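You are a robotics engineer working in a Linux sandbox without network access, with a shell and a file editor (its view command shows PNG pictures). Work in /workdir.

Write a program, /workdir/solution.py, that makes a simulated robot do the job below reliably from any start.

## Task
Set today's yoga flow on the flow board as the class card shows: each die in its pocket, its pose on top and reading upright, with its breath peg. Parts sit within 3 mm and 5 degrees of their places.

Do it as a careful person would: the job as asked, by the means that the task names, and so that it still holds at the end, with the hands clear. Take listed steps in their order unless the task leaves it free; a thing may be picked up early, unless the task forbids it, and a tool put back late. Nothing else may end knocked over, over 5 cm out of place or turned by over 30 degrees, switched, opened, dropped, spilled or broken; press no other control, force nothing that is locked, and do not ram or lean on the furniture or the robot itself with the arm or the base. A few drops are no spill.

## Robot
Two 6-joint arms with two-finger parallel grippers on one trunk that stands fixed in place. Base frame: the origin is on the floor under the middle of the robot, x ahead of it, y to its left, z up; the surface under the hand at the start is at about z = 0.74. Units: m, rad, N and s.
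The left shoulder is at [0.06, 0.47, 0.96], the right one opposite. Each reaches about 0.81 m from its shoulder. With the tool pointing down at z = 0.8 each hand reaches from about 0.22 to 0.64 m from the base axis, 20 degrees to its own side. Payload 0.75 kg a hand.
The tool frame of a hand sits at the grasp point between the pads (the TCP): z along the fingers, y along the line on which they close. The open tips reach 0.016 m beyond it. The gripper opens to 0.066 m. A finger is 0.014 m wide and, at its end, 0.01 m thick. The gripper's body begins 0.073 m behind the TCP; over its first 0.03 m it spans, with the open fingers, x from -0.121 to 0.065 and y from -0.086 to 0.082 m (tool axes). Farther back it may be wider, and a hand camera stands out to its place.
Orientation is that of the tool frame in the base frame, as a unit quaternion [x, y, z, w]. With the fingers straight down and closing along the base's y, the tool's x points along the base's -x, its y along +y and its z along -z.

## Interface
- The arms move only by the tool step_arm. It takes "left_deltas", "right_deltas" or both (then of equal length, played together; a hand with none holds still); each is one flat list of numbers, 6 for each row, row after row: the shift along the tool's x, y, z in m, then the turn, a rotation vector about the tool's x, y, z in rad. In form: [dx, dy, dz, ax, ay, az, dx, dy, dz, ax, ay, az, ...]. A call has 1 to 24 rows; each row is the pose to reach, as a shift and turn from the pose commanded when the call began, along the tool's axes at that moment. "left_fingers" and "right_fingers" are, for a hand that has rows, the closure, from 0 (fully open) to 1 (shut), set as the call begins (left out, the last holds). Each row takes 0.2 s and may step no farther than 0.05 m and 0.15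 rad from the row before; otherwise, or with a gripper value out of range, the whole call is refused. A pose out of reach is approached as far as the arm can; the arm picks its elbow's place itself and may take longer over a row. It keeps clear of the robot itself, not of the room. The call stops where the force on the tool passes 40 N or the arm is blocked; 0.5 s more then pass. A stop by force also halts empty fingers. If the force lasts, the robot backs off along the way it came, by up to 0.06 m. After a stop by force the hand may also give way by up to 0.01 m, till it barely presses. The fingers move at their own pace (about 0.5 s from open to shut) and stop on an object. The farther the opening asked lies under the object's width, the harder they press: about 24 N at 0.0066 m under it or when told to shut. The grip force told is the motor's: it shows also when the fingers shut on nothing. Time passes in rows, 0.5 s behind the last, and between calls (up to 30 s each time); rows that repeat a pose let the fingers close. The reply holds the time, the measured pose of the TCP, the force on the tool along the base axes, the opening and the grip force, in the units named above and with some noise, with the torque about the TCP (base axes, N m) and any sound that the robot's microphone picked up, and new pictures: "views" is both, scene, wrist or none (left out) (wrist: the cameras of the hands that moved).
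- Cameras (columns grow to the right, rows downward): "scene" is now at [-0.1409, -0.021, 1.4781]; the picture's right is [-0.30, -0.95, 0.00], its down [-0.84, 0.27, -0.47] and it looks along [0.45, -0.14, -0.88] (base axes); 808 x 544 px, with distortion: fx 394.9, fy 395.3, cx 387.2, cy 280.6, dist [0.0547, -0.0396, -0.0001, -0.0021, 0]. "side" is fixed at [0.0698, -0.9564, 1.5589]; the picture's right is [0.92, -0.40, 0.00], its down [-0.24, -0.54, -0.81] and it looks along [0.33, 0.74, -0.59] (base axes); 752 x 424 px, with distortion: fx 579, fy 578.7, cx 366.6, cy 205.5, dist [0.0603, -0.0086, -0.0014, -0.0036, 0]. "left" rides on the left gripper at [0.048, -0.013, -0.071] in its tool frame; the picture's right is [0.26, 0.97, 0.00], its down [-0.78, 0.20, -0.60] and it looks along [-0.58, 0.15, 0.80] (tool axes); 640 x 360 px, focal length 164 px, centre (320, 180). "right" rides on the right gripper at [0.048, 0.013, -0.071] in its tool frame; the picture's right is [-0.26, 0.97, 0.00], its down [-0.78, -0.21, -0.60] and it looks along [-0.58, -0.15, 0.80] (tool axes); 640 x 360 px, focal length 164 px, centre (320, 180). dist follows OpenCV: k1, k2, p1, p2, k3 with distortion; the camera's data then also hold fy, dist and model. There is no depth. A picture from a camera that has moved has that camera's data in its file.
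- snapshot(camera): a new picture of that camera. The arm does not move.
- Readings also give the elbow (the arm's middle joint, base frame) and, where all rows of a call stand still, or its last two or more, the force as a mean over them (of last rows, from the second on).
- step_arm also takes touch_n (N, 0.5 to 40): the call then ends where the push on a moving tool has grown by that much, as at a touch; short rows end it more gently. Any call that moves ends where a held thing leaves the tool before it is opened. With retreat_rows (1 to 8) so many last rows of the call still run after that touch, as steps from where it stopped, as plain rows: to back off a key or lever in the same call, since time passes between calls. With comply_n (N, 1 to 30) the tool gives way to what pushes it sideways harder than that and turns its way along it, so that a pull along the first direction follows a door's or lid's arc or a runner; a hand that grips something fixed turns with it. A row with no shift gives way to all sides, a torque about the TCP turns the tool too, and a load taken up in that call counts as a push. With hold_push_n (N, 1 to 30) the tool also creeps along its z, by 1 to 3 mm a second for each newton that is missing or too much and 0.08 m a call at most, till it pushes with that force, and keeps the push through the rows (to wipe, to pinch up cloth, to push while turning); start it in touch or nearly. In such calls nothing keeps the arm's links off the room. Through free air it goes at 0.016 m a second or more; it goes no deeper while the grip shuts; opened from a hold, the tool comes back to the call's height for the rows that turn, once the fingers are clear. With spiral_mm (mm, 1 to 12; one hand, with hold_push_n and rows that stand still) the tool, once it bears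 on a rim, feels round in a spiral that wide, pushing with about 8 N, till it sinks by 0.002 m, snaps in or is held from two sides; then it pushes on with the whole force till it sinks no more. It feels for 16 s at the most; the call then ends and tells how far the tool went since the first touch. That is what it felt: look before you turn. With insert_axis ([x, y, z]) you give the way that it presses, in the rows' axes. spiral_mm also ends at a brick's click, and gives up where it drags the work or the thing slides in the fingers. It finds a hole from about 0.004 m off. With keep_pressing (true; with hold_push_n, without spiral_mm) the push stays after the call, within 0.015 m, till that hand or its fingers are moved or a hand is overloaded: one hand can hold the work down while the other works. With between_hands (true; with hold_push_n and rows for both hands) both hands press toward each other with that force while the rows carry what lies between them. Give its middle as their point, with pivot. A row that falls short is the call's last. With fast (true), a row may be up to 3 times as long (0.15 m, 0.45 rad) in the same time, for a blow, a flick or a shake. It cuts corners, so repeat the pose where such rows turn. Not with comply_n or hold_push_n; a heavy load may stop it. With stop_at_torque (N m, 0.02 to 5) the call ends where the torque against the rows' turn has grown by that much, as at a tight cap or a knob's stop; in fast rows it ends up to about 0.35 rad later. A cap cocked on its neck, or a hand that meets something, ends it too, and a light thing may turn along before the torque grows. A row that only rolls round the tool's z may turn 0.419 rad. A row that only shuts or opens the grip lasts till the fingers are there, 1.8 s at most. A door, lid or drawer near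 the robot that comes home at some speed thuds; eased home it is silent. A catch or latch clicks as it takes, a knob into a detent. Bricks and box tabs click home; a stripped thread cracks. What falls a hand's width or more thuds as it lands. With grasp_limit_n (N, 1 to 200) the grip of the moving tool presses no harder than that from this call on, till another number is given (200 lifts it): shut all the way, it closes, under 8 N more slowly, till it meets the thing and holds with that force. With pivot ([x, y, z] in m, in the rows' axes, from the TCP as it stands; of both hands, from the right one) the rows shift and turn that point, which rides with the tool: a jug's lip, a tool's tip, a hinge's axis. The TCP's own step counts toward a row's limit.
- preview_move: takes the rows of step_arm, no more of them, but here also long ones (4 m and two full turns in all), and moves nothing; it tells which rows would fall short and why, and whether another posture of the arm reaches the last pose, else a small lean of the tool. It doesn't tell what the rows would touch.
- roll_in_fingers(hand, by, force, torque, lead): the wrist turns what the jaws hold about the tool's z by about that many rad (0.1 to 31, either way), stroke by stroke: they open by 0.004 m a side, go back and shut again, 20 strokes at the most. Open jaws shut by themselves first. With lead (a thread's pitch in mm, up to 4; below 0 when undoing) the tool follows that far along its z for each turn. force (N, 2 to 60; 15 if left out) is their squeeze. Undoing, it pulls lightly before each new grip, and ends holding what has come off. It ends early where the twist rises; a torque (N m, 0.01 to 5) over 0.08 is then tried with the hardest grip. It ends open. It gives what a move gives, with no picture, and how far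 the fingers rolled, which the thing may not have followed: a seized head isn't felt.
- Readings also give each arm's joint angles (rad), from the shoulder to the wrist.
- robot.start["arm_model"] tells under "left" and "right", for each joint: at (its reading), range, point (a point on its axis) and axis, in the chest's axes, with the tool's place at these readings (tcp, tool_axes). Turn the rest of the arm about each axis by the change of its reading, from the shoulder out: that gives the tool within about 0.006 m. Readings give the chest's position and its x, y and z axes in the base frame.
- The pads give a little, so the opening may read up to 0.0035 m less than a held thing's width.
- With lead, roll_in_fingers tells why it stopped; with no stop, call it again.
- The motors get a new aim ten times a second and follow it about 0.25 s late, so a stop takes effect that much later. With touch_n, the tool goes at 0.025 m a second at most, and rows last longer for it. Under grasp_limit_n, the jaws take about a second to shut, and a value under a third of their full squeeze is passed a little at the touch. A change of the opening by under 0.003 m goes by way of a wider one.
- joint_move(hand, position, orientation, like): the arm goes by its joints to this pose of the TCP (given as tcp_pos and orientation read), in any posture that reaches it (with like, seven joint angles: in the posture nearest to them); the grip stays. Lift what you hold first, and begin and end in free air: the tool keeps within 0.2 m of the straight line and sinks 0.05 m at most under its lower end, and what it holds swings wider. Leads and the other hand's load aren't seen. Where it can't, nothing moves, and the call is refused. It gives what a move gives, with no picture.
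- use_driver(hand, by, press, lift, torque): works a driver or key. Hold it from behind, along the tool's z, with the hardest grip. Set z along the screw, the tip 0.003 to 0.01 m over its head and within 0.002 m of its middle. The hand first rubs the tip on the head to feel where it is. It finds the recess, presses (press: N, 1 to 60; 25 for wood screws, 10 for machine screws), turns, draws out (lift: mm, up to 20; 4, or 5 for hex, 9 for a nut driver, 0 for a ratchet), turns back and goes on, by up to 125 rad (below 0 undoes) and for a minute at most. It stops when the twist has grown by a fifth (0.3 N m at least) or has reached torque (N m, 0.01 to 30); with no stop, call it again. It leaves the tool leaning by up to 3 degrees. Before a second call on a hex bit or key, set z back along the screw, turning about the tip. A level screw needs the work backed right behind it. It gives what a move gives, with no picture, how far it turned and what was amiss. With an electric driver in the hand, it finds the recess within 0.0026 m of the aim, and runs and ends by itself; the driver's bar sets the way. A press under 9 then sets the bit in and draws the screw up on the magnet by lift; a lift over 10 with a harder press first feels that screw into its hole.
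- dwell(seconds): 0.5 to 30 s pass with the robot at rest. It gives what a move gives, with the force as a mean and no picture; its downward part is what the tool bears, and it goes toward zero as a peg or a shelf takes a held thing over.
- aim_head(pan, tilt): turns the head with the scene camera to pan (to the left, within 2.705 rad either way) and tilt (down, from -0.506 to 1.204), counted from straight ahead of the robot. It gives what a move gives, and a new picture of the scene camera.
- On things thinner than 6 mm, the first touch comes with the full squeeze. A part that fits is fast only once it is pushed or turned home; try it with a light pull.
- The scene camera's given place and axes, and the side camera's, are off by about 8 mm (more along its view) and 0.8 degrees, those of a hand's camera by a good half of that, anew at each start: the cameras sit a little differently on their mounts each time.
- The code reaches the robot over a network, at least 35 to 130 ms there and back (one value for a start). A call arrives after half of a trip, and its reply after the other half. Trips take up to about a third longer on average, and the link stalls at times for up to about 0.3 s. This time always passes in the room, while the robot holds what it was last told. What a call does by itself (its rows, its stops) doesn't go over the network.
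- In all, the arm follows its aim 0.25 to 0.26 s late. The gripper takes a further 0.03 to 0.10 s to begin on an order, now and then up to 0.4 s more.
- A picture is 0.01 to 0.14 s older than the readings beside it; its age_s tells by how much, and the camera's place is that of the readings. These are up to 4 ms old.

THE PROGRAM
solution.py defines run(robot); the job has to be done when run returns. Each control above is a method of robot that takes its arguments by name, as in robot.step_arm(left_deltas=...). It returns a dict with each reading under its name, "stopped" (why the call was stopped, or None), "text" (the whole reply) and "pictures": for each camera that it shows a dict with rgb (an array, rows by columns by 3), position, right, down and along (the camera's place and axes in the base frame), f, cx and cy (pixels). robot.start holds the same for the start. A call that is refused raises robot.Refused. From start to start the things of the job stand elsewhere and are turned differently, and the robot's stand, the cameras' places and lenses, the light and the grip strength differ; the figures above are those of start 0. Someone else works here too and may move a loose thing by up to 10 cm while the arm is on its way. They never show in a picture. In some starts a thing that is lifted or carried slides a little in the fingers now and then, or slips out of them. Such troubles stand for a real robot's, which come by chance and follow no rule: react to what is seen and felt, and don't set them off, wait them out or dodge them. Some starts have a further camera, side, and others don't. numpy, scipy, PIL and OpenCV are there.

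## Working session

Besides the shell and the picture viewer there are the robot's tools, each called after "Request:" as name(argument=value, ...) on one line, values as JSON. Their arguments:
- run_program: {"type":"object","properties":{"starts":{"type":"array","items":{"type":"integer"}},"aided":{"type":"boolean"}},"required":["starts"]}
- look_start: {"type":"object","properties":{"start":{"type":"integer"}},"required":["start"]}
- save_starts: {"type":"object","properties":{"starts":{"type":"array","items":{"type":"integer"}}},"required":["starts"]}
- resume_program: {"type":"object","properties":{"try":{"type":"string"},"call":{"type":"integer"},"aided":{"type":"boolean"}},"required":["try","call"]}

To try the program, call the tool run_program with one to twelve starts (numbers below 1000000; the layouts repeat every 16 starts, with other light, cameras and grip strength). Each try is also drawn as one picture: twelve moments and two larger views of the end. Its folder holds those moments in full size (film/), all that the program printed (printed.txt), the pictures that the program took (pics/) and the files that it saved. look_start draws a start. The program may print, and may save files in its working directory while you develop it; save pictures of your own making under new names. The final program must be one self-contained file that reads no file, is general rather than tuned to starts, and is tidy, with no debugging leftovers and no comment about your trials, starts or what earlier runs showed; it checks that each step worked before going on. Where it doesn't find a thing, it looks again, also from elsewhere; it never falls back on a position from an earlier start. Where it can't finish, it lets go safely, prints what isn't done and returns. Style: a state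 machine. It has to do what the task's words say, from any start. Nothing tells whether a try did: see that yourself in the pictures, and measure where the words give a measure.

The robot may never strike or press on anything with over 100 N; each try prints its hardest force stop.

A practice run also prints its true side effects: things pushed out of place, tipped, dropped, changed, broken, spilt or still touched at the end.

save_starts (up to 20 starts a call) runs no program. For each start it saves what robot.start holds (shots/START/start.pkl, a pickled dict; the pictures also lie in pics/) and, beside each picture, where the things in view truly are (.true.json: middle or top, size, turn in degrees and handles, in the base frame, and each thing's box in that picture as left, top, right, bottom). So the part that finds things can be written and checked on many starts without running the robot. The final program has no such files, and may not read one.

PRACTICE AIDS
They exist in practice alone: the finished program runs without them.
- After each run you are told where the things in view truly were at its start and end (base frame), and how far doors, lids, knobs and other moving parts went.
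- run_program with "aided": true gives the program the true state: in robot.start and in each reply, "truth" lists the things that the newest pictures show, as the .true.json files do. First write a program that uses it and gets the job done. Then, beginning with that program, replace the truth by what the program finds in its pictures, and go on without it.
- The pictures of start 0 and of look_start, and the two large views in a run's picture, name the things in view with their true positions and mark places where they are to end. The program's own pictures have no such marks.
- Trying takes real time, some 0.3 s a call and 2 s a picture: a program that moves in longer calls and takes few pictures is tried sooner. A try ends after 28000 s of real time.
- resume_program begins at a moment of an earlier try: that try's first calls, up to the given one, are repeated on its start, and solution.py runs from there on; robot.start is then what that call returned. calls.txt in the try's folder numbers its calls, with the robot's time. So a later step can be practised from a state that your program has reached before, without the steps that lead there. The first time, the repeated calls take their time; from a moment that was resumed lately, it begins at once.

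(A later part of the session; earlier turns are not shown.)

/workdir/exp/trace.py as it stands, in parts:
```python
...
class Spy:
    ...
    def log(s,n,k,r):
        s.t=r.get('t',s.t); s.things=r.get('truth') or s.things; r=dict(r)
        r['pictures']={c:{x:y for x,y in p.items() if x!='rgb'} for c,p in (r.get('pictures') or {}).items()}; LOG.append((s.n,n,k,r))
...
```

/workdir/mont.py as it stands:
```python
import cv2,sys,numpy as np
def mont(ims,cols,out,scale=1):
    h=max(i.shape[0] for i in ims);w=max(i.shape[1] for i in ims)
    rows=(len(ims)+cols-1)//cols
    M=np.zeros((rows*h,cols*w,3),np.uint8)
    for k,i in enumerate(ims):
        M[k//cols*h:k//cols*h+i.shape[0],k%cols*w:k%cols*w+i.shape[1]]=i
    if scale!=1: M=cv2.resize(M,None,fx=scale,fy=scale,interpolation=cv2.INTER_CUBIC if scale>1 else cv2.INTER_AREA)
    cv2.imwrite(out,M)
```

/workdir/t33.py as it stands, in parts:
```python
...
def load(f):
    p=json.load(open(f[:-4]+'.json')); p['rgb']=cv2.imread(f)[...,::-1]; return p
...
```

```bash
cd /workdir; wc runs/012_start25/trace.txt; head -c 26000 runs/012_start25/trace.txt
```

```text
  559  6722 35634 runs/012_start25/trace.txt
read #3 t=6 ->SURVEY 
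survey #4 t=8 ->CALIBRATE gre pur red yel tea bla blu blu blu_ ora ora ora board [ 580.9  169.6] -95.4 spots 5
    cal left [-4.2  2.2 -1.7] [ 1.9 -1.3 -2.4] 0.82/279
    cal left [ 2.2  2.7 -0.5] [-1.5  0.9  0.2] 0.90/122
    cal left [ 0.5 -0.4 -0.9] [-0.1 -0.2 -0. ] 0.83/231
    cal left [-1.6 -0.9 -1.3] [ 0.1  0.7 -0.1] 0.88/220
    cal right [-4.7 -7.9 -3.8] [-0.3 -1.8  1.6] 0.88/293
    cal right [ 0.2  0.2  0.3] [-0.1  0.1 -0.1] 0.89/278
calibrate #20 t=52 ->CHOOSE 
choose #20 t=52 ->APPROACH =========== pocket 4 yellow at [ 334.4  164.9  759. ]
    locate #26 [-2.3 -0.6  1.7] [ 0.2  0.3  1.9]
approach #26 t=73 ->GRASP L(43,30)@[ 330  162  773] hold 3
      glide #27 lag [ 0.1  2.3 -1. ] z 772.4
      glide #29 lag [-0.2  1.5 -0.7] z 821.4
    held #30 H [  4.4   0.2  10.1]  s0.80
grasp #30 t=79 ->CARRY w 38.9
    held #32 H [ 4.5 -0.  10.9] d [ 0.2 -0.2  0.8] [ 0.5  1.1  0.4] s0.81
carry #32 t=82 ->INSERT L(-4,32)@[ 592  134  786]
    board #32 0.87/170 loc [-0.5 -0.1  0.6] off [  0.6   3.1  47.3] [ 0.2  1.6 -0.4] F [0.1, -0.1, 0.2] s0.81
      glide #33 lag [-2.1 -0.2 -2.2] z 804.0
    board #34 0.82/165 loc [-0.6  0.   0.7] off [-2.2 -0.3 17.6] [ 0.2  0.1 -0.2] F [0.4, 1.1, 0.5] H [ 4.6 -0.  10.8] d [ 0.1 -0.  -0.1] [ 0.3  0.1 -0.1] s0.75
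      glide #35 lag [ 0.4  0.4  3.3] z 797.1
    board #36 0.84/149 loc [-0.6  0.1  0.8] off [  1.3   0.8  10.6] [-0.1 -0.3 -0.1] F [-1.6, 0.4, 4.1] H [ 4.6 -0.  10.8] d [-0.  0. -0.] [ 0.1 -0.  -0.1] s0.70
      glide #37 lag [ 0.1  0.3  0.3] z 808.1
      glide #38 lag [ 0.5 -0.2  4.2] z 796.4
    board #39 0.80/143 loc [-0.5  0.   1.3] off [ 0.   0.4  9.4] [-0.  -0.5 -0.4] F [0.0, 0.8, 2.6] H [  3.7   0.2  11.9] d [-1.   0.2  1.1] [-0.9 -0.8 -0.4] s0.66
      glide #40 lag [-0.3 -0.6 -1.2] z 804.9
      glide #41 lag [ 0.2 -0.   0.6] z 792.5
      glide #42 lag [ 0.1  0.1  1.8] z 786.7
    board #43 0.89/147 loc [-1.1  0.1  0.8] off [ 0.6  0.2  0.2] [ 0.1 -0.2 -0.4] F [-2.3, 2.7, 3.5] H [  4.5   0.3  11.1] d [ 0.9  0.1 -0.8] [ 0.6  0.9 -0.6] s0.56
insert #45 t=100 ->CHECK 
    locate #46 [ 1.   0.3 -0.5] [ 0.1 -0.2 -0.2]
    board #46 0.84/158 loc [-0.7  0.2  0.4] off [ 0.4  0.3 -0.1] [ 0.1  0.4 -0.3] F [-0.2, 0.8, -1.3] s0.56
check #46 t=100 ->SURVEY True
survey #50 t=110 ->CHOOSE gre pur red tea bla blu blu blu_ ora ora ora board [ 580.9  169.6] -95.4 spots 5
choose #50 t=110 ->APPROACH =========== pocket 3 red at [ 426.5  169.3  760.1]
    locate #53 [ 0.6 -1.3  0.2] [ 0.2  0.   0.6]
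approach #53 t=122 ->GRASP L(-66,-30)@[ 431  159  769] hold 11
      glide #54 lag [ 2.1 -1.1  1.3] z 770.4
      glide #56 lag [-0.2  0.6 -0.8] z 818.8
    held #57 H [  5.7   0.1  14.3]  s0.92
grasp #57 t=128 ->CARRY w 38.9
    held #60 H [  5.3   0.2  14.4] d [-0.4  0.1  0. ] [-0.1 -1.3  0.2] s0.89
carry #60 t=135 ->SET_DOWN L(74,61)@[ 458  271  772]
      glide #61 lag [ 0.2 -0.   1.4] z 773.0
    locate #64 [ 0.3 -0.3  0.2] [ -0.   -0.  179.8]
set_down #64 t=141 ->APPROACH 
    locate #66 [ 0.   0.2  0.4] [-0.   0.   0.1]
approach #66 t=143 ->GRASP L(74,30)@[ 460  278  773] hold 0
      glide #67 lag [-1.5  1.2 -0.9] z 772.4
      glide #69 lag [ 1.6 -1.2 -0.8] z 821.5
    held #70 H [  3.6   0.2  11.7]  s0.92
grasp #70 t=148 ->CARRY w 39.2
    held #73 H [  3.7   0.3  11.7] d [ 0.1  0.1  0. ] [-0.2 -0.   0.3] s0.92
carry #73 t=158 ->INSERT L(-95,30)@[ 600  205  786]
    board #73 0.96/71 loc [ 0.4 -0.5  1.1] off [-0.7  1.6 47.6] [ 0.6 -0.4 -0. ] F [-0.5, 0.0, 0.9] s0.92
      glide #74 lag [-1.1  0.5 -1.9] z 805.2
    board #75 0.93/66 loc [ 0.5 -0.6  0.4] off [-1.3  0.6 18.8] [-0.2  0.4  0.4] F [0.2, 0.2, 0.2] H [  3.7   0.3  11.7] d [ 0.   0.1 -0. ] [-0.2 -0.  -0.3] s0.92
      glide #76 lag [-0.5 -0.7 -1.8] z 791.3
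      glide #77 lag [-0.5 -0.7  0.5] z 786.6
    board #78 0.93/76 loc [ 0.  -1.4  0.5] off [ 0.5 -0.2  0.1] [ 0.1  0.6 -0.1] F [-5.4, 1.3, 1.9] H [  3.5   0.3  11.8] d [-0.2  0.   0.2] [ 0.2 -0.2 -0.1] s0.70
insert #80 t=166 ->CHECK 
    locate #81 [ 0.8 -1.  -0.9] [-0.   0.2 -0.1]
    board #81 0.90/189 loc [ 0.  -1.7  0.4] off [ 0.7 -0.7 -0.8] [ 0.1  0.4 -0.2] F [0.3, -0.1, -2.3] s0.70
check #81 t=166 ->SURVEY True
survey #85 t=174 ->CHOOSE gre pur tea bla blu blu blu_ ora ora ora board [ 580.9  169.6] -95.4 spots 8
choose #85 t=174 ->APPROACH =========== pocket 1 green at [ 346.4   69.5  760. ]
  !! locate #88 the green die is not where it was
  !! approach #88 the green die is not where it was
recover #90 t=193 ->SURVEY 
survey #94 t=202 ->CHOOSE gre pur tea bla blu blu blu_ ora ora ora board [ 580.9  169.6] -95.4 spots 7
choose #94 t=202 ->APPROACH =========== pocket 2 purple at [ 326.3  428.4  759.9]
    locate #96 [ 1.4 -1.   0.4] [-0.2 -0.1 -0.3]
approach #96 t=213 ->GRASP L(-70,0)@[ 329  424  773] hold 0
      glide #97 lag [ 0.2  0.1 -0.3] z 772.4
      glide #99 lag [-0.1 -0.5  0.3] z 822.1
    held #100 H [  3.7   0.1  11.7]  s0.92
grasp #100 t=218 ->CARRY w 39.0
    held #102 H [  3.5   0.1  15.7] d [-0.3 -0.   4. ] [ 0.3 -2.3 -0.5] s0.90
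carry #102 t=222 ->INSERT L(-95,-2)@[ 606  266  790]
    board #102 0.81/239 loc [ 0.4 -0.9  0.5] off [-1.9  0.3 43.9] [-1.9  1.1  0.7] F [-5.3, 3.0, 0.6] s0.90
      glide #103 lag [-1.1 -0.5 -0.7] z 809.4
    board #104 0.82/281 loc [ 0.7 -1.2  0.4] off [-1.5 -0.2 19.4] [ 0.2  0.  -0.3] F [0.5, 0.0, 0.8] H [  3.4   0.   15.3] d [-0.1 -0.1 -0.4] [-0.2 -0.9 -0.4] s0.89
      glide #105 lag [ 0.8  0.2  3.5] z 799.8
    board #106 0.80/288 loc [ 0.8 -1.5  0.1] off [  1.1   0.7  10.1] [-0.4 -0.1  0.1] F [0.6, -1.5, 7.8] H [ 3.4 -0.  15.3] d [ 0.  -0.1  0. ] [ 0.   0.   0.2] s0.89
      glide #107 lag [-0.4 -0.4 -0.5] z 809.9
      glide #108 lag [ 0.1 -0.2  0.6] z 795.1
      glide #109 lag [ 0.2 -0.4  2. ] z 789.5
    board #110 0.75/284 loc [ 0.8 -1.2  0.2] off [ 0.1 -0.8 -0.2] [-0.1  0.   0.1] F [-7.0, 1.8, 2.3] H [ 3.4 -0.1 15.4] d [-0.1 -0.1  0.1] [ 0.3  0.   0. ] s0.87
insert #112 t=234 ->CHECK 
    locate #113 [-0.1 -1.1  0.3] [ 0.1  0.1 -0.2]
    board #113 0.84/368 loc [ 0.5 -1.3  0.3] off [ 0.2 -1.   0.2] [-0.  -0.  -0.1] F [0.0, -0.9, -1.7] s0.87
check #113 t=234 ->SURVEY True
survey #116 t=242 ->CHOOSE gre tea bla blu blu blu_ ora ora ora board [ 580.9  169.6] -95.4 spots 7
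choose #116 t=242 ->APPROACH =========== hole 2 orange at [ 303.3   14.9  760.7]
    locate #119 [ 0.8 -1.8  0.1] [ 0. -0. 10.]
approach #119 t=256 ->GRASP L(-67,15)@[ 304   13  774] hold 0
      glide #120 lag [ 0.3  0.4 -0.7] z 773.2
      glide #122 lag [-0.1 -0.4 -1.6] z 821.2
    held #123 H [  3.9   0.1  10.8]  s0.82
grasp #123 t=262 ->CARRY w 16.7
    held #125 H [  3.8   0.   10.9] d [-0.1 -0.1  0.1] [-0.1  1.5  0. ] s0.55
carry #125 t=268 ->INSERT L(-20,13)@[ 552  274  787]
    board #125 0.73/324 loc [ 0.5 -0.   0.8] off [-0.8  2.4 49.5] [ 0.7  1.4  0. ] F [-0.5, -0.5, 0.5] s0.55
      glide #126 lag [-1.1 -0.9  0.1] z 807.4
    board #127 0.71/244 loc [ 0.2  0.2  0.7] off [-1.  -1.  19.2] [ 0.2  0.3  0. ] F [0.7, -0.1, 1.1] H [  3.7   0.1  11.6] d [-0.2  0.1  0.7] [ 0.  -1.1  0. ] s0.52
      glide #128 lag [ 0.7 -0.1  1.7] z 794.7
      glide #129 lag [ 0.1 -0.1  0.5] z 787.5
    board #130 0.73/240 loc [ 0.3  0.2  0.6] off [ 0.6  0.4 -0.6] [-0.1 -0.  -0. ] F [-2.0, -0.7, 0.5] H [  3.5   0.1  11.6] d [-0.2  0.   0.1] [ 0.3  2.2 -0.1] s0.65
insert #132 t=280 ->CHECK 
    locate #133 [-0.1  0.3 -0.8] [-0. -0. 10.]
    board #133 0.74/331 loc [ 0.4  0.   0.5] off [-0.2  0.5 -0.7] [-0. -0. -0.] F [1.1, -0.3, -1.8] s0.65
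check #133 t=280 ->SURVEY True
survey #136 t=288 ->CHOOSE gre tea bla blu blu blu_ ora ora board [ 580.9  169.6] -95.4 spots 7
choose #136 t=288 ->APPROACH =========== hole 3 orange at [ 359.7   18.7  760.8]
    locate #139 [ 0.4 -1.1  0.6] [ 0. -0. 10.]
approach #139 t=302 ->GRASP L(-10,30)@[ 357   18  774] hold 0
      glide #140 lag [-1.   0.1 -0.6] z 773.5
      glide #142 lag [ 0.1 -0.3  0.6] z 824.1
    held #143 H [  2.3   0.2  13. ]  s0.78
grasp #143 t=308 ->CARRY w 16.6
    held #145 H [ 2.8 -0.1 12.1] d [ 0.5 -0.3 -0.9] [ 0.1  1.1 -0.1] s0.69
carry #145 t=314 ->INSERT L(9,28)@[ 541  207  788]
    board #145 0.72/300 loc [ 0.2  0.1  0.1] off [-1.7  0.7 50.7] [-0.3  1.3 -0. ] F [-1.0, -0.3, 0.5] s0.69
      glide #146 lag [ 0.3  0.2  0.4] z 807.5
    board #147 0.63/203 loc [ 0.3  0.3  0.1] off [  0.    0.1  19.5] [ 0.1  0.   0. ] F [0.3, 0.3, 1.3] H [ 3.1 -0.  11.3] d [ 0.2  0.1 -0.8] [-0.1 -0.8  0. ] s0.70
      glide #148 lag [ 0.8 -0.2  2.2] z 795.0
      glide #149 lag [-0.1  0.4  1. ] z 787.8
    board #150 0.67/159 loc [ 0.6 -0.2  0.1] off [-0.5  0.9 -0.2] [ 0.2  0.1  0. ] F [-0.2, 0.1, 3.0] H [  3.5   0.2  11.7] d [ 0.4  0.2  0.4] [ 0.1  0.3 -0. ] s0.75
insert #152 t=324 ->CHECK 
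    locate #153 [-1.2  0.5 -0.2] [-0.  0. 10.]
    board #153 0.73/346 loc [ 0.4  0.1 -0. ] off [-1.2  0.2 -0.1] [ 0.   0.5 -0. ] F [0.6, -0.6, -2.4] s0.75
check #153 t=324 ->SURVEY True
survey #157 t=333 ->CHOOSE gre tea bla blu blu blu_ ora board [ 580.9  169.6] -95.4 spots 7
choose #157 t=333 ->APPROACH =========== hole 1 blue at [303.9 -93.9 760.6]
    locate #160 [ 0.8 -2.9  0. ] [ 0. -0. 10.]
approach #160 t=350 ->GRASP L(-89,30)@[305 -94 773] hold 0
      glide #161 lag [-1.3 -0.3 -1.1] z 772.3
      glide #163 lag [-0.3  1.1  0.8] z 823.1
    held #164 H [  3.    0.3  10.6]  s0.91
grasp #164 t=356 ->CARRY w 16.4
    held #167 H [  3.    0.2  10.6] d [-0.  -0.1 -0. ] [ 0.2  0.2 -0.1] s0.71
carry #167 t=364 ->INSERT L(-50,26)@[ 556  344  787]
    board #167 0.64/152 loc [ 1.8  0.3 -0. ] off [-3.1  0.2 50. ] [ 0.1  0.7 -0. ] F [0.4, -0.9, 0.5] s0.71
      glide #168 lag [ 0.3  0.5 -0.3] z 805.5
    board #169 0.72/129 loc [ 2.   0.4  0.1] off [  0.    0.5  18.5] [ 0.2 -0.   0. ] F [0.8, -0.9, 1.3] H [  2.9   0.3  10.6] d [-0.1  0.1  0. ] [-0.1 -0.1  0.1] s0.73
      glide #170 lag [ 0.9  0.8  4.6] z 796.8
    board #171 0.73/117 loc [ 2.2  0.4  0.1] off [  0.2   0.6  10. ] [-0.1 -0.5 -0. ] F [-2.2, 0.2, 6.4] H [  3.2   0.2  10.2] d [ 0.4 -0.1 -0.4] [ 0.6  0.4 -0.3] s0.74
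      glide #172 lag [ 0.7  0.6  0.3] z 806.5
      glide #173 lag [ 1.  -1.1  1.6] z 793.4
      glide #174 lag [ 0.4 -1.   0.7] z 786.4
    board #175 0.59/92 loc [ 2.6  1.   0. ] off [-0.  -2.7 -0.4] [-0.3 -0.  -0. ] F [-3.1, 2.2, 3.4] H [ 3.  -0.  10.5] d [-0.2 -0.2  0.3] [-0.5 -0.5  0.2] s0.77
insert #177 t=377 ->CHECK 
    locate #178 [-1.6 -1.4 -0.3] [  0.   0.  10.]
    board #178 0.62/162 loc [ 2.   0.  -0.3] off [-1.1 -0.4  0. ] [ 0.2  0.3 -0. ] F [0.1, -0.1, -1.1] s0.77
check #178 t=377 ->SURVEY True
survey #181 t=384 ->CHOOSE gre tea bla blu blu_ ora board [ 580.9  169.6] -95.4 spots 8
choose #181 t=384 ->APPROACH =========== hole 6 orange at [ 488.9 -128.9  760.6]
    locate #183 [-1.1 -0.9 -0.3] [-0.  0. 10.]
approach #183 t=397 ->GRASP R(81,30)@[ 487 -132  773] hold 0
      glide #184 lag [-0.7 -1.4 -0.3] z 772.8
      glide #186 lag [ 0.4  0.2 -0.5] z 821.7
    held #187 H [ 1.4 -0.3 13.3]  s0.98
grasp #187 t=403 ->CARRY w 16.4
    held #189 H [ 1.8 -0.3 13.2] d [ 0.3  0.  -0.1] [ 0.2 -0.6 -0.1] s0.95
carry #189 t=406 ->INSERT R(54,26)@[ 522    1  789]
    board #189 0.93/137 loc [ 0.4  0.4 -1. ] off [-3.9  0.6 51.1] [ 0.1 -0.1 -0. ] F [-3.8, -3.6, 1.2] s0.95
      glide #190 lag [-0.3 -0.6  0.9] z 807.5
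    board #191 0.78/94 loc [ 1.1  0.4 -0.9] off [-1.2 -0.7 19.8] [ 0.   0.2  0. ] F [-0.2, 1.1, 0.8] H [ 2.  -0.2 12.4] d [ 0.3  0.1 -0.8] [-0.1  0.4  0.1] s1.00
      glide #192 lag [-0.4  0.6  1.5] z 793.8
      glide #193 lag [-0.7  0.4  2.5] z 788.8
    board #194 0.74/84 loc [ 1.1  0.6 -0.9] off [ 0.   0.6  1.1] [-0.1 -0.3 -0. ] F [-7.6, -6.7, 4.3] H [ 1.8 -0.2 13.3] d [-0.2  0.   0.9] [ 0.1  0.1 -0. ] s1.12
insert #196 t=417 ->CHECK 
    locate #197 [-0.8 -0.  -0.3] [-0.  0. 10.]
    board #197 0.82/169 loc [ 0.6  0.3 -1.6] off [-0.7  0.2  0.4] [-0.2  1.  -0. ] F [0.6, 0.3, -2.2] s1.12
check #197 t=417 ->SURVEY True
survey #201 t=427 ->CHOOSE gre tea bla blu blu_ board [ 580.9  169.6] -95.4 spots 9
choose #201 t=427 ->APPROACH =========== pocket 1 green at [ 351.5  146.4  759.5]
    locate #204 [-0.3 -1.2  1.1] [-0.3 -0.1 -0.8]
approach #204 t=446 ->GRASP L(5,45)@[ 345  145  772] hold 13
      glide #205 lag [ 0.3  0.7 -1. ] z 771.3
      glide #207 lag [ 0.7 -0.5  0. ] z 821.2
    held #208 H [  3.4   0.   11.2]  s0.87
grasp #208 t=451 ->CARRY w 39.1
    held #210 H [  3.7   0.   11.1] d [ 0.3 -0.  -0.2] [ 0.2  0.5 -0.2] s0.87
carry #210 t=457 ->SET_DOWN L(0,-30)@[ 349   50  772]
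      glide #211 lag [-1.   0.2  0.2] z 772.4
    locate #214 [ 0.2 -0.3  0.5] [-0.   0.1  0.1]
set_down #214 t=462 ->APPROACH 
    locate #216 [ 0.5 -1.9  0.1] [ 0.   0.  -0.5]
approach #216 t=467 ->GRASP L(-89,15)@[ 339   47  774] hold 0
      glide #217 lag [ 0.7  0.4  0.1] z 773.8
      glide #219 lag [-0.2  1.3 -0.2] z 822.9
    held #220 H [  3.1   0.1  11.8]  s0.86
grasp #220 t=472 ->CARRY w 39.0
    held #222 H [  3.1   0.1  11.8] d [ 0.  0. -0.] [ 0.3  0.1  0. ] s0.89
carry #222 t=478 ->INSERT L(-95,15)@[ 613  337  786]
    board #222 0.75/183 loc [ 0.6 -0.6  0.7] off [-1.5  3.5 48.7] [ 0.4  0.6  0.4] F [0.2, 1.1, 1.1] s0.89
      glide #223 lag [-1.2  0.1 -1. ] z 805.8
    board #224 0.63/237 loc [ 0.9 -0.6  0.8] off [-1.6  0.3 18.9] [ 0.3  0.1  0.4] F [1.2, 0.4, 0.3] H [  3.5   0.1  11.5] d [ 0.3 -0.  -0.3] [ 0.2  0.2  0.1] s0.89
      glide #225 lag [-0.8  0.1 -0.7] z 792.9
      glide #226 lag [-1.1  0.1  0.4] z 787.0
    board #227 0.63/237 loc [ 1.  -1.6  0.6] off [-0.3  0.9  0.3] [-0.4  0.2  0. ] F [-5.6, -0.3, 1.2] H [ 3.6 -0.3 10.9] d [ 0.1 -0.4 -0.6] [ 0.3 -0.9  0.9] s0.77
insert #229 t=487 ->CHECK 
    locate #230 [ 0.1  0.8 -0.5] [-0.  -0.1 -0.1]
    board #230 0.77/385 loc [ 0.8 -1.4  0.4] off [ 0.3  0.5 -0.3] [-0.1  0.1 -0.2] F [0.3, 0.3, -0.6] s0.77
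check #230 t=487 ->SURVEY True
survey #233 t=494 ->CHOOSE tea bla blu blu_ board [ 580.9  169.6] -95.4 spots 9
choose #233 t=494 ->APPROACH =========== pocket 6 black at [ 423.5   63.1  759.9]
    locate #236 [-0.1 -2.3  0.2] [ 0.1  0.   1.2]
approach #236 t=510 ->GRASP L(-109,15)@[ 423   60  773] hold 8
      glide #237 lag [-0.2  0.5  0.5] z 773.7
      glide #239 lag [-0.1 -0.3 -1.3] z 821.8
    held #240 H [  3.4   0.1  12. ]  s0.91
grasp #240 t=515 ->CARRY w 38.8
    held #242 H [  3.3   0.1  12.1] d [-0.   0.   0.1] [-0.1  0.  -0.1] s0.92
carry #242 t=518 ->SET_DOWN L(-74,15)@[ 340   75  773]
      glide #243 lag [-0.1  0.8  1. ] z 773.5
    locate #246 [ 0.3 -0.5  0.1] [-0.  -0.  -0.5]
set_down #246 t=523 ->APPROACH 
    locate #248 [-2.   0.1  0.8] [ 0.  -0.  -0.2]
approach #248 t=528 ->GRASP L(-165,45)@[ 344   77  772] hold 9
      glide #249 lag [-1.4  0.8  0.1] z 772.5
      glide #251 lag [-0.4  0.6 -1.3] z 821.2
    held #252 H [  4.8   0.5  13.8]  s0.87
grasp #252 t=534 ->CARRY w 39.2
    held #254 H [  5.    0.2  11.3] d [ 0.2 -0.4 -2.6] [-0.4 -4.   0.2] s0.88
carry #254 t=539 ->SET_DOWN L(-75,-41)@[ 413  178  765]
      glide #255 lag [-1.  -0.4  0.9] z 766.2
    locate #258 [-0.3 -0.2 -0.1] [ 0.   0.  -0.4]
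set_down #258 t=545 ->APPROACH 
    locate #261 [-2.1  0.7  1.2] [ 0.  -0.  -1.2]
approach #261 t=552 ->GRASP L(13,55)@[ 399  187  771] hold 3
      glide #262 lag [-0.1  0.1  0.8] z 772.2
      glide #264 lag [-0.  -0.1 -0.7] z 821.8
    held #265 H [ 4.1 -0.1 14.1]  s0.87
grasp #265 t=558 ->CARRY w 39.0
    held #267 H [  4.    0.   14.2] d [-0.1  0.1  0.1] [-0.  -0.2 -0.3] s0.86
carry #267 t=562 ->INSERT L(-6,54)@[ 572    0  786]
    board #267 0.38/156 loc [-2.  -0.4  0.6] off [-0.2  4.1 43.2] [ 0.9 -0.1  0.7] F [-3.2, 3.8, 2.0] s0.86
      glide #268 lag [-0.8  1.2 -0.8] z 805.5
    board #269 0.34/133 loc [-1.5 -0.5  0.7] off [-1.2  1.7 19.2] [ 0.6  0.1  0.1] F [-3.3, 4.3, 1.3] H [  3.9   0.1  14.3] d [-0.1  0.1  0.1] [-0.3 -0.2  0. ] s0.83
      glide #270 lag [ 0.8  0.8  0.9] z 793.7
      glide #271 lag [ 0.8  0.9  1.5] z 787.3
    poor sight 0.04
  !! sight_held #272 the black die does not sit in the fingers as it should
  !! insert #272 the black die does not sit in the fingers as it should
recover #278 t=585 ->SURVEY 
survey #282 t=595 ->CHOOSE tea bla blu blu_ board [ 581.7  169.8] -96.0 spots 9
choose #282 t=595 ->APPROACH =========== pocket 6 black at [ 341.8   78.   760. ]
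    locate #285 [-0.9 -1.8  1.5] [ 0.1 -0.  -0.2]
approach #285 t=612 ->GRASP L(-158,55)@[ 348   79  772] hold 3
      glide #286 lag [-1.3  1.1 -0.7] z 771.2
      glide #288 lag [ 0.   0.1 -1.3] z 819.5
    held #289 H [  3.1   0.1  12.3]  s0.85
grasp #289 t=617 ->CARRY w 39.2
    held #292 H [  3.6   0.   11.3] d [ 0.4 -0.1 -1. ] [-0.6 -0.5  0.3] s0.86
carry #292 t=628 ->INSERT L(-6,54)@[ 573    0  784]
    board #292 0.48/159 loc [-1.1 -0.5  1. ] off [-0.9  0.3 50. ] [ 1.2 -0.4 -0.2] F [0.0, -1.1, 0.1] s0.86
      glide #293 lag [-0.8  0.4 -0.3] z 804.2
    board #294 0.36/130 loc [-1.2 -0.4  1. ] off [-0.7  0.4 19.7] [ 0.1 -0.4 -0. ] F [-1.7, 2.9, 1.2] H [  3.5   0.2  11.5] d [-0.   0.1  0.2] [-0.4  0.4  0.3] s0.83
      glide #295 lag [ 1.   0.   2.8] z 793.6
      glide #296 lag [ 0.9 -0.   1.6] z 785.4
    poor sight 0.04
  !! sight_held #297 the black die does not sit in the fingers as it should
  !! insert #297 the black die does not sit in the fingers as it should
recover #303 t=651 ->SURVEY 
survey #307 t=660 ->CHOOSE tea bla blu blu_ board [ 581.7  169.8] -96.0 spots 9
choose #307 t=660 ->APPROACH =========== pocket 6 black at [ 410.4   51.4  760. ]
    locate #310 [ 0.1 -1.3  0.9] [ 0.1 -0.   0.4]
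approach #310 t=674 ->GRASP L(-126,55)@[ 415   56  771] hold 3
      glide #311 lag [-1.6  0.7 -1. ] z 770.4
      glide #313 lag [-0.7  0.2 -1.9] z 818.4
    held #314 H [  2.5   0.2  12.2]  s0.85
grasp #314 t=679 ->CARRY w 39.2
    held #317 H [  2.9   0.2  11.5] d [ 0.3 -0.  -0.7] [-0.3 -0.5 -0.3] s0.86
carry #317 t=688 ->INSERT L(-7,54)@[ 572    0  783]
    board #317 0.47/153 loc [-1.8 -0.3  1.2] off [  0.4   0.6  47.9] [ 0.4 -0.4 -0.1] F [0.7, -0.8, -0.1] s0.86
      glide #318 lag [-1.   1.2 -1.6] z 802.7
    board #319 0.36/132 loc [-1.6 -0.2  1.2] off [-1.2  1.4 18.4] [ 0.3 -0.2  0.3] F [-3.1, 3.2, 2.5] H [  3.2   0.2  11.1] d [ 0.4 -0.1 -0.4] [-0.2  0.2 -0.7] s0.79
      glide #320 lag [ 1.3  0.4  2.5] z 793.8
      glide #321 lag [ 1.1  0.2  1.9] z 786.2
    poor sight 0.06
  !! sight_held #322 the black die does not sit in the fingers as it should
  !! insert #322 the black die does not sit in the fingers as it should
recover #327 t=706 ->SURVEY 
survey #331 t=715 ->CHOOSE tea bla blu blu_ board [ 581.7  169.8] -96.0 spots 9
choose #331 t=715 ->APPROACH =========== hole 5 blue at [ 391.6 -149.8  760.9]
    locate #334 [-1.8 -0.5 -0.2] [-0. -0. 10.]
approach #334 t=728 ->GRASP R(134,40)@[ 393 -154  773] hold 0
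      glide #335 lag [-1.8 -0.9 -1.3] z 771.5
      glide #337 lag [ 0.2 -0.   0.3] z 821.6
    held #338 H [ 3.7 -0.  11.6]  s1.00
grasp #338 t=734 ->CARRY w 16.3
    held #340 H [ 3.6 -0.4 12.3] d [-0.1 -0.4  0.7] [-0.  -0.7  0. ] s0.98
carry #340 t=741 ->SET_DOWN R(90,37)@[ 435   46  773]
      glide #341 lag [-1.  -0.3 -0.7] z 772.3
    locate #344 [-0.1 -3.2 -0.5] [-0.  0. 10.]
set_down #344 t=747 ->APPROACH 
    locate #350 [-0.5  0.5  0.7] [ 0. -0. 10.]
approach #350 t=764 ->GRASP L(-5,30)@[ 431   48  774] hold 0
      glide #351 lag [ 1.1 -2.8  3.4] z 777.3
      glide #353 lag [-0.1 -0.3  0.6] z 827.1
    held #354 H [ 5.8 -0.  14.5]  s0.71
grasp #354 t=770 ->CARRY w 16.4
    held #356 H [  5.9   0.2  14.7] d [ 0.2  0.3  0.2] [ 0.4 -0.6 -0.2] s0.75
carry #356 t=774 ->INSERT L(-50,28)@[ 530   74  792]
    board #356 0.69/259 loc [-0.8 -0.9  1. ] off [  2.3   3.8  46.3] [-0.6 -0.4  0. ] F [-3.4, 2.3, 0.3] s0.75
      glide #357 lag [ 0.2 -1.  -0.1] z 811.7
    board #358 0.59/184 loc [-0.9 -1.2  1.3] off [ 0.4 -0.9 18.6] [-0.1  0.   0. ] F [1.1, -0.4, 0.9] H [  5.8   0.1  14.7] d [-0.1 -0.1 -0. ] [-0.1  0.4  0.1] s0.75
      glide #359 lag [ 1.5 -0.6  3. ] z 801.3
      glide #360 lag [ 1.3 -1.5  2.1] z 794.4
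    board #361 0.56/143 loc [ 0.1 -1.3  1.2] off [ 0.4 -0.9  1.4] [-0.1 -0.4  0. ] F [1.5, 0.2, 1.1] H [ 5.9 -0.  14.9] d [ 0.1 -0.1  0.2] [-0.2 -0.8  0.1] s0.82
insert #363 t=784 ->CHECK 
    locate #364 [-0.7 -0.6 -1.8] [  0.   0.  10.]
    board #364 0.67/240 loc [-1.2 -1.1  0.7] off [ 0.5 -0.7 -1.3] [ 0.2  0.  -0. ] F [0.4, -0.5, -2.0] s0.82
check #364 t=784 ->SURVEY True
survey #368 t=793 ->CHOOSE tea bla blu_ board [ 581.7  169.8] -96.0 spots 9
choose #368 t=793 ->APPROACH =========== hole 4 blue at [ 376.4 -133.5  748.9]
    locate #370 [-2.3  2.6 -1. ] [  0. -10.   0.]
approach #370 t=805 ->GRASP R(90,15)@[ 374 -130  761] hold 3
      glide #371 lag [-1.3 -0.5 -0.5] z 760.5
      glide #373 lag [ 0.   0.2  0.3] z 809.9
    held #374 H [ 2.  -0.3 10.9]  s0.67
grasp #374 t=812 ->CARRY w 16.6
    held #376 H [ 2.4 -0.1 10.2] d [ 0.5  0.2 -0.7] [ 0.   0.1  0.1] s0.68
carry #376 t=816 ->SET_DOWN R(44,18)@[ 364   74  759]
      glide #377 lag [ 0.5  1.4  1.1] z 760.5
    locate #380 [ 0.7  0.5 -0.7] [-7.1 -7.   0. ]
set_down #380 t=821 ->APPROACH 
    locate #386 [-2.   0.2  0.3] [-7.2 -6.9  0. ]
approach #386 t=839 ->GRASP L(43,50)@[ 359   72  760] hold 3
      glide #387 lag [-0.6 -0.1 -0.3] z 759.3
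      glide #389 lag [ 0.5 -1.2  0.5] z 808.9
    held #390 H [  1.    0.4  12.4]  s0.77
grasp #390 t=844 ->CARRY w 16.7
    held #393 H [  1.6   0.7  11.7] d [ 0.6  0.2 -0.7] [-0.1 -0.  -0.1] s0.97
carry #393 t=855 ->INSERT L(-155,-39)@[ 530  137  784]
    board #393 0.71/314 loc [-2.3 -2.6  0.4] off [  3.4   2.8  50.6] [-0.2 -0.2  0. ] F [-0.2, 0.3, 1.3] s0.97
      glide #394 lag [-1.1  0.7 -0.9] z 802.6
    board #395 0.68/254 loc [-2.6 -2.2  0.4] off [-0.7  0.4 18. ] [ 0.1 -0.2  0. ] F [-1.0, -0.3, 1.4] H [  1.7   0.5  11.5] d [ 0.  -0.2 -0.2] [-0.3  0.7 -0.2] s0.94
      glide #396 lag [ 1.3 -0.   1.4] z 791.5
      glide #397 lag [ 0.  -0.3  0.5] z 784.6
    board #398 0.65/222 loc [-2.6 -2.1 -0. ] off [ 0.5 -0.7  0.5] [-0.1 -0.1  0. ] F [-1.1, 2.4, 1.6] H [  1.7   0.4  11.3] d [ 0.  -0.1 -0.2] [ 0.1 -0.1  0.1] s0.94
insert #400 t=864 ->CHECK 
    locate #401 [ 0.1 -0.4 -0.2] [-0.  0. 10.]
    board #401 0.70/310 loc [-2.1 -2.4  0.1] off [-0.4 -0.  -0.3] [ 0.4 -0.2  0. ] F [0.1, 0.6, -2.9] s0.94
check #401 t=864 ->SURVEY True
survey #405 t=874 ->CHOOSE tea bla board [ 581.7  169.8] -96.0 spots 9
choose #405 t=874 ->APPROACH =========== pocket 6 black at [ 455.1  130.3  759.9]
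    locate #408 [-0.8 -0.5  0.5] [ 0.1  0.   0.3]
approach #408 t=887 ->GRASP L(37,55)@[ 448  125  771] hold 3
      glide #409 lag [-1.1  2.6 -0.2] z 770.7
      glide #411 lag [-0.5  0.6  1.5] z 822.0
  !! sight_held #411 the black die is not in the fingers
  !! grasp #411 the black die is not in the fingers
    STOP 412 stopped in row 1 (left hand): the held thing left the tool; the commanded pose is now the measured one
  !! recover #412 the left arm stopped: stopped in row 1 (left hand): the held thing left the tool; the commanded pose is now the measured one
recover #415 t=898 ->SURVEY 
survey #419 t=907 ->CHOOSE tea bla board [ 581.7  169.8] -96.0 spots 9
choose #419 t=907 ->APPROACH =========== pocket 6 black at [ 450.   149.8  760. ]
    locate #422 [-0.8 -0.7  0.5] [ 0.  -0.  -2.2]
approach #422 t=919 ->GRASP L(33,55)@[ 443  145  771] hold 3
      glide #423 lag [-0.5  0.2 -1.2] z 769.6
      glide #425 lag [ 0.3 -0.4 -0.3] z 819.1
    held #426 H [  2.1   0.1  11.9]  s0.85
grasp #426 t=925 ->CARRY w 39.0
    held #428 H [  2.1   0.1  11.8] d [-0.1  0.1 -0.1] [-0.2 -0.4 -0.1] s0.86
carry #428 t=928 ->INSERT L(-7,55)@[ 572    0  783]
    board #428 0.42/130 loc [-1.5 -0.6  0.7] off [-1.   4.  42.1] [ 0.8  0.3 -0.2] F [-3.3, 4.0, 1.6] s0.86
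      glide #429 lag [-1.4  0.5 -2.1] z 801.0
    board #430 0.31/89 loc [-1.3 -0.4  0.9] off [-1.6  0.4 17.6] [ 0.4 -0.3 -0. ] F [-2.6, 4.0, 1.6] H [  2.2   0.2  11.7] d [ 0.1  0.1 -0.1] [-0.2 -0.  -0.3] s0.78
      glide #431 lag [ 0.2 -0.3  0.5] z 791.3
      glide #432 lag [ 0.1 -0.2  0.5] z 784.3
    poor sight 0.00
  !! sight_held #433 the black die does not sit in the fingers as it should
  !! insert #433 the black die does not sit in the fingers as it should
recover #438 t=946 ->SURVEY 
survey #442 t=956 ->CHOOSE tea bla board [ 581.7  169.8] -96.0 spots 9
choose #442 t=956 ->APPROACH =========== pocket 5 teal at [ 342.9  297.9  759.8]
    locate #444 [ 1.  -1.6 -0.4] [-0.3 -0.2 -1. ]
approach #444 t=967 ->GRASP L(-66,-30)@[ 348  287  768] hold 23
      glide #445 lag [-0.4  1.   0.2] z 768.3
      glide #447 lag [-0.3  0.3 -0.2] z 817.9
    held #448 H [  3.    0.1  11.8]  s0.93
grasp #448 t=972 ->CARRY w 39.0
    held #450 H [  2.9   0.3  12.1] d [-0.   0.1  0.3] [ 0.1  0.7  0.1] s0.92
carry #450 t=978 ->SET_DOWN L(-164,45)@[ 366  137  775]
      glide #451 lag [-1.2  0.5  0. ] z 775.3
    locate #454 [ 0.1 -0.1  0.3] [   0.3    0.1 -179.7]
set_down #454 t=983 ->APPROACH 
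    locate #457 [ 1.   1.8 -0.1] [-0.   0.  -0.3]
approach #457 t=994 ->GRASP L(14,30)@[ 357  136  773] hold 3
      glide #458 lag [ 0.9 -0.4 -0.3] z 772.8
      glide #460 lag [-0.1  0.7 -1.4] z 822.1
    held #461 H [  5.8   0.1  11.5]  s0.92
grasp #461 t=999 ->CARRY w 39.0
    held #463 H [  6.    0.   11.4] d [ 0.2 -0.1 -0.1] [ 0.1  0.2  0.3] s0.89
carry #463 t=1004 ->INSERT L(-4,31)@[ 586   67  787]
    board #463 0.58/352 loc [-1.6  0.   1.3] off [  1.7   1.9  47.9] [ 0.4  0.5 -0.2] F [-2.0, 0.8, 0.2] s0.89
      glide #464 lag [-0.6  0.6 -1.6] z 806.5
    board #465 0.45/224 loc [-2.  -0.   1.2] off [-0.4  1.  18.5] [ 0.4  0.1 -0. ] F [0.3, -0.2, 0.7] H [  6.    0.1  11.4] d [-0.   0.   0.1] [ 0.1  0.2 -0.3] s0.89
      glide #466 lag [ 0.3 -0.7  2.9] z 797.8
      glide #467 lag [ 0.9 -0.4  2.5] z 790.5
    board #468 0.40/161 loc [-1.8 -0.1  1.1] off [ 1.2 -0.9  2.6] [ 0.1 -0.3 -0.1] F [-1.5, 2.2, 1.2] H [ 6.3 -0.  11.4] d [ 0.3 -0.1 -0.1] [ 0.5  0.2  0.1] s0.73
insert #470 t=1012 ->CHECK 
    locate #471 [ 1.9 -0.8 -1.2] [ 0.2  0.1 -0.2]
    board #471 0.61/360 loc [-1.3 -0.1  0.7] off [ 1.4 -0.7 -0.8] [ 0.2  0.  -0.3] F [-0.3, 0.7, -1.2] s0.73
check #471 t=1012 ->SURVEY True
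survey #475 t=1023 -
```

```bash
cd /workdir; ls runs/012_start25/pics | grep png | sed -n '75,110p' | tr '\n' ' '; python3 - <<'E'
import pickle
L=pickle.load(open('runs/012_start25/log.pkl','rb'))
print([ (n,name) for n,name,k,r in L if 262<=n<=275])
E
head -c 3000 runs/012_start25/calls.txt; sed -n '265,276p' runs/012_start25/calls.txt | cut -c1-200
```

```text
246_left.png 248_left.png 252_left.png 255_left.png 257_left.png 260_left.png 263_left.png 266_scene.png 269_left.png 273_left.png 275_left.png 280_left.png 282_left.png 286_left.png 288_left.png 292_left.png 296_left.png 300_left.png 302_left.png 304_left.png 307_left.png 318_scene.png 321_left.png 325_left.png 329_left.png 331_left.png 334_left.png 344_scene.png 347_left.png 351_left.png 354_left.png 356_left.png 359_left.png 369_scene.png 372_right.png 376_right.png [(262, 'step_arm'), (263, 'step_arm'), (264, 'step_arm'), (265, 'snapshot'), (266, 'step_arm'), (267, 'snapshot'), (268, 'step_arm'), (269, 'snapshot'), (270, 'step_arm'), (271, 'step_arm'), (272, 'snapshot'), (273, 'step_arm'), (274, 'step_arm'), (275, 'step_arm')]
1 2.6 s joint_move
2 5.0 s joint_move
3 6.1 s aim_head
4 8.3 s aim_head
5 20.2 s step_arm
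6 20.2 s snapshot
7 23.8 s step_arm
8 23.9 s snapshot
9 28.9 s step_arm
10 29.0 s snapshot
11 33.9 s step_arm
12 33.9 s snapshot
13 39.5 s step_arm
14 40.3 s step_arm
15 41.0 s joint_move
16 46.6 s step_arm
17 48.8 s step_arm
18 48.8 s snapshot
19 51.5 s step_arm
20 51.6 s snapshot
21 63.5 s step_arm
22 66.3 s step_arm
23 67.1 s joint_move
24 72.6 s step_arm
25 73.3 s step_arm
26 73.4 s snapshot
27 75.4 s step_arm
28 77.2 s step_arm
29 78.6 s step_arm
30 78.7 s snapshot
31 82.5 s step_arm
32 82.6 s snapshot
33 83.9 s step_arm
34 84.0 s snapshot
35 86.2 s step_arm
36 86.2 s snapshot
37 87.7 s step_arm
38 89.5 s step_arm
39 89.5 s snapshot
40 92.2 s step_arm
41 94.0 s step_arm
42 95.2 s step_arm
43 95.2 s snapshot
44 98.5 s step_arm
45 100.1 s step_arm
46 100.2 s snapshot
47 105.9 s step_arm
48 107.6 s step_arm
49 108.4 s joint_move
50 109.5 s aim_head
51 121.5 s step_arm
52 122.2 s step_arm
53 122.3 s snapshot
54 124.3 s step_arm
55 126.1 s step_arm
56 127.5 s step_arm
57 127.6 s snapshot
58 133.5 s step_arm
59 135.3 s step_arm
60 135.3 s snapshot
61 137.4 s step_arm
62 139.0 s step_arm
63 140.6 s step_arm
64 140.7 s snapshot
65 143.2 s step_arm
66 143.3 s snapshot
67 145.4 s step_arm
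68 147.2 s step_arm
69 148.5 s step_arm
70 148.6 s snapshot
71 154.5 s step_arm
72 157.8 s step_arm
73 157.9 s snapshot
74 159.3 s step_arm
75 159.4 s snapshot
76 161.2 s step_arm
77 162.2 s step_arm
78 162.2 s snapshot
79 164.1 s step_arm
80 165.7 s step_arm
81 165.7 s snapshot
82 171.4 s step_arm
83 172.2 s step_arm
84 173.0 s joint_move
85 174.1 s aim_head
86 187.1 s step_arm
87 189.3 s step_arm
88 189.4 s snapshot
89 191.7 s step_arm
90 193.3 s step_arm
91 198.7 s step_arm
92 200.5 s step_arm
93 201.3 s joint_move
94 202.4 s aim_head
95 212.8 s step_arm
96 212.8 s snapshot
97 214.8 s step_arm
98 216.6 s step_arm
99 217.9 s step_arm
100 218.1 s snapshot
101 222.3 s step_arm
102 222.4 s snapshot
103 223.9 s step_arm
104 223.9 s snapshot
105 225.8 s step_arm
106 225.9 s snapshot
107 227.4 s step_arm
108 228.9 s step_arm
109 230.2 s step_arm
110 230.2 s snapshot
111 232.2 s step_arm
112 233.8 s step_arm
113 233.8 s snapshot
114 239.7 s step_arm
115 240.5 s joint_move
116 241.6 s aim_head
117 254.4 s step_arm
118 256.4 s step_arm
119 256.5 s snapshot
120 259.1 s step_arm
121 260.9 s step_arm
122 262.3 s step_arm
123 262.3 s snapshot
124 268.4 s step_arm
125 268.5 s snapshot
126 271.2 s step_arm
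127 271.3 s snapshot
128 275.0 s step_arm
129 276.2 s step_arm
130 276.2 s snapshot
131 278.9 s step_arm
132 280.5 s step_arm
133 280.6 s snapshot
134 286.0 s step_arm
135 286.8 s joint_move
136 287.9 s aim_head
137 299.9 s step_arm
138 302.5 s step_arm
139 302.6 s snapshot
140 305.3 s step_arm
141 307.1 s step_arm
142 308.4 s step_arm
143 308.5 s snapshot
144 313.6 s step_arm
145 313.7 s snapshot
146 315.3 s step_arm
147 315.3 s snapshot
148 317.4 s step_arm
149 318.6 s step_arm
150 318.7265 557.9 s snapshot
266 562.0 s step_arm
267 562.0 s snapshot
268 563.6 s step_arm
269 563.6 s snapshot
270 565.8 s step_arm
271 567.0 s step_arm
272 567.0 s snapshot
273 569.8 s step_arm
274 575.3 s step_arm
275 580.1 s step_arm
276 582.1 s step_arm
```

```bash
cd /workdir; cat > runlog.py <<'E'
import pickle,glob,cv2,numpy as np
def load(run):
    """log entries with picture file names filled in: [(n,name,kwargs,reply)]"""
    run=glob.glob('runs/'+run)[0] if not run.startswith('runs/') else run
    L=pickle.load(open(run+'/log.pkl','rb'))
    files=sorted(glob.glob(run+'/pics/*.png'),key=lambda f:int(f.split('/')[-1].split('_')[0]))
    files=[f for f in files if not f.split('/')[-1].startswith('000_')]
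    i=0
    for n,name,k,r in L:
        if isinstance(r,str): continue
        for c,p in r['pictures'].items():
            if name=='start': p['file']=f'{run}/pics/000_{c}.png'
            else:
                assert files[i].endswith(c+'.png'),(n,name,files[i]); p['file']=files[i]; i+=1
    return L
def withrgb(p):
    p=dict(p); p['rgb']=cv2.imread(p['file'])[...,::-1].copy(); return p
def picture(L,n):
    for m,name,k,r in L:
        if m==n and not isinstance(r,str) and r['pictures']: return withrgb(next(iter(r['pictures'].values())))
class Replay:
    class Refused(Exception): pass
    def __init__(s,run,last=10**9):
        s.L=load(run); s.i=1; s.last=last; s.start=s.fill(s.L[0][3]); s.n=0
    def fill(s,r):
        r=dict(r); r['pictures']={c:withrgb(p) for c,p in r['pictures'].items()}; return r
    def __getattr__(s,name):
        def f(**k):
            if s.i>=len(s.L) or s.n>=s.last: raise StopIteration
            n,nm,kk,r=s.L[s.i]; s.i+=1
            assert nm==name,(n,nm,name)
            if isinstance(r,str): raise s.Refused(r)
            s.n=n; return s.fill(r)
        return f
E
cat > pics.py <<'E'
import sys,glob,cv2
from mont import mont
from runlog import *
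L=load(sys.argv[1]); ims=[]
for n in sys.argv[4:]:
    im=picture(L,int(n))['rgb'][...,::-1].copy()
    if im.shape[1]!=640: im=cv2.resize(im[100:370,130:610],(640,360),interpolation=cv2.INTER_CUBIC)
    cv2.putText(im,n,(5,20),0,.7,(0,255,255),2); ims.append(im)
mont(ims,int(sys.argv[2]),'v/a.png',float(sys.argv[3]))
E
ls runs/012_start25/pics | head -12; python3 pics.py 012_start25 2 1.2 267 269 272 297 408 468
```

```text
000_left.json
000_left.png
000_right.json
000_right.png
000_scene.json
000_scene.png
000_side.json
000_side.png
004_scene.json
004_scene.png
005_scene.json
005_scene.png
```

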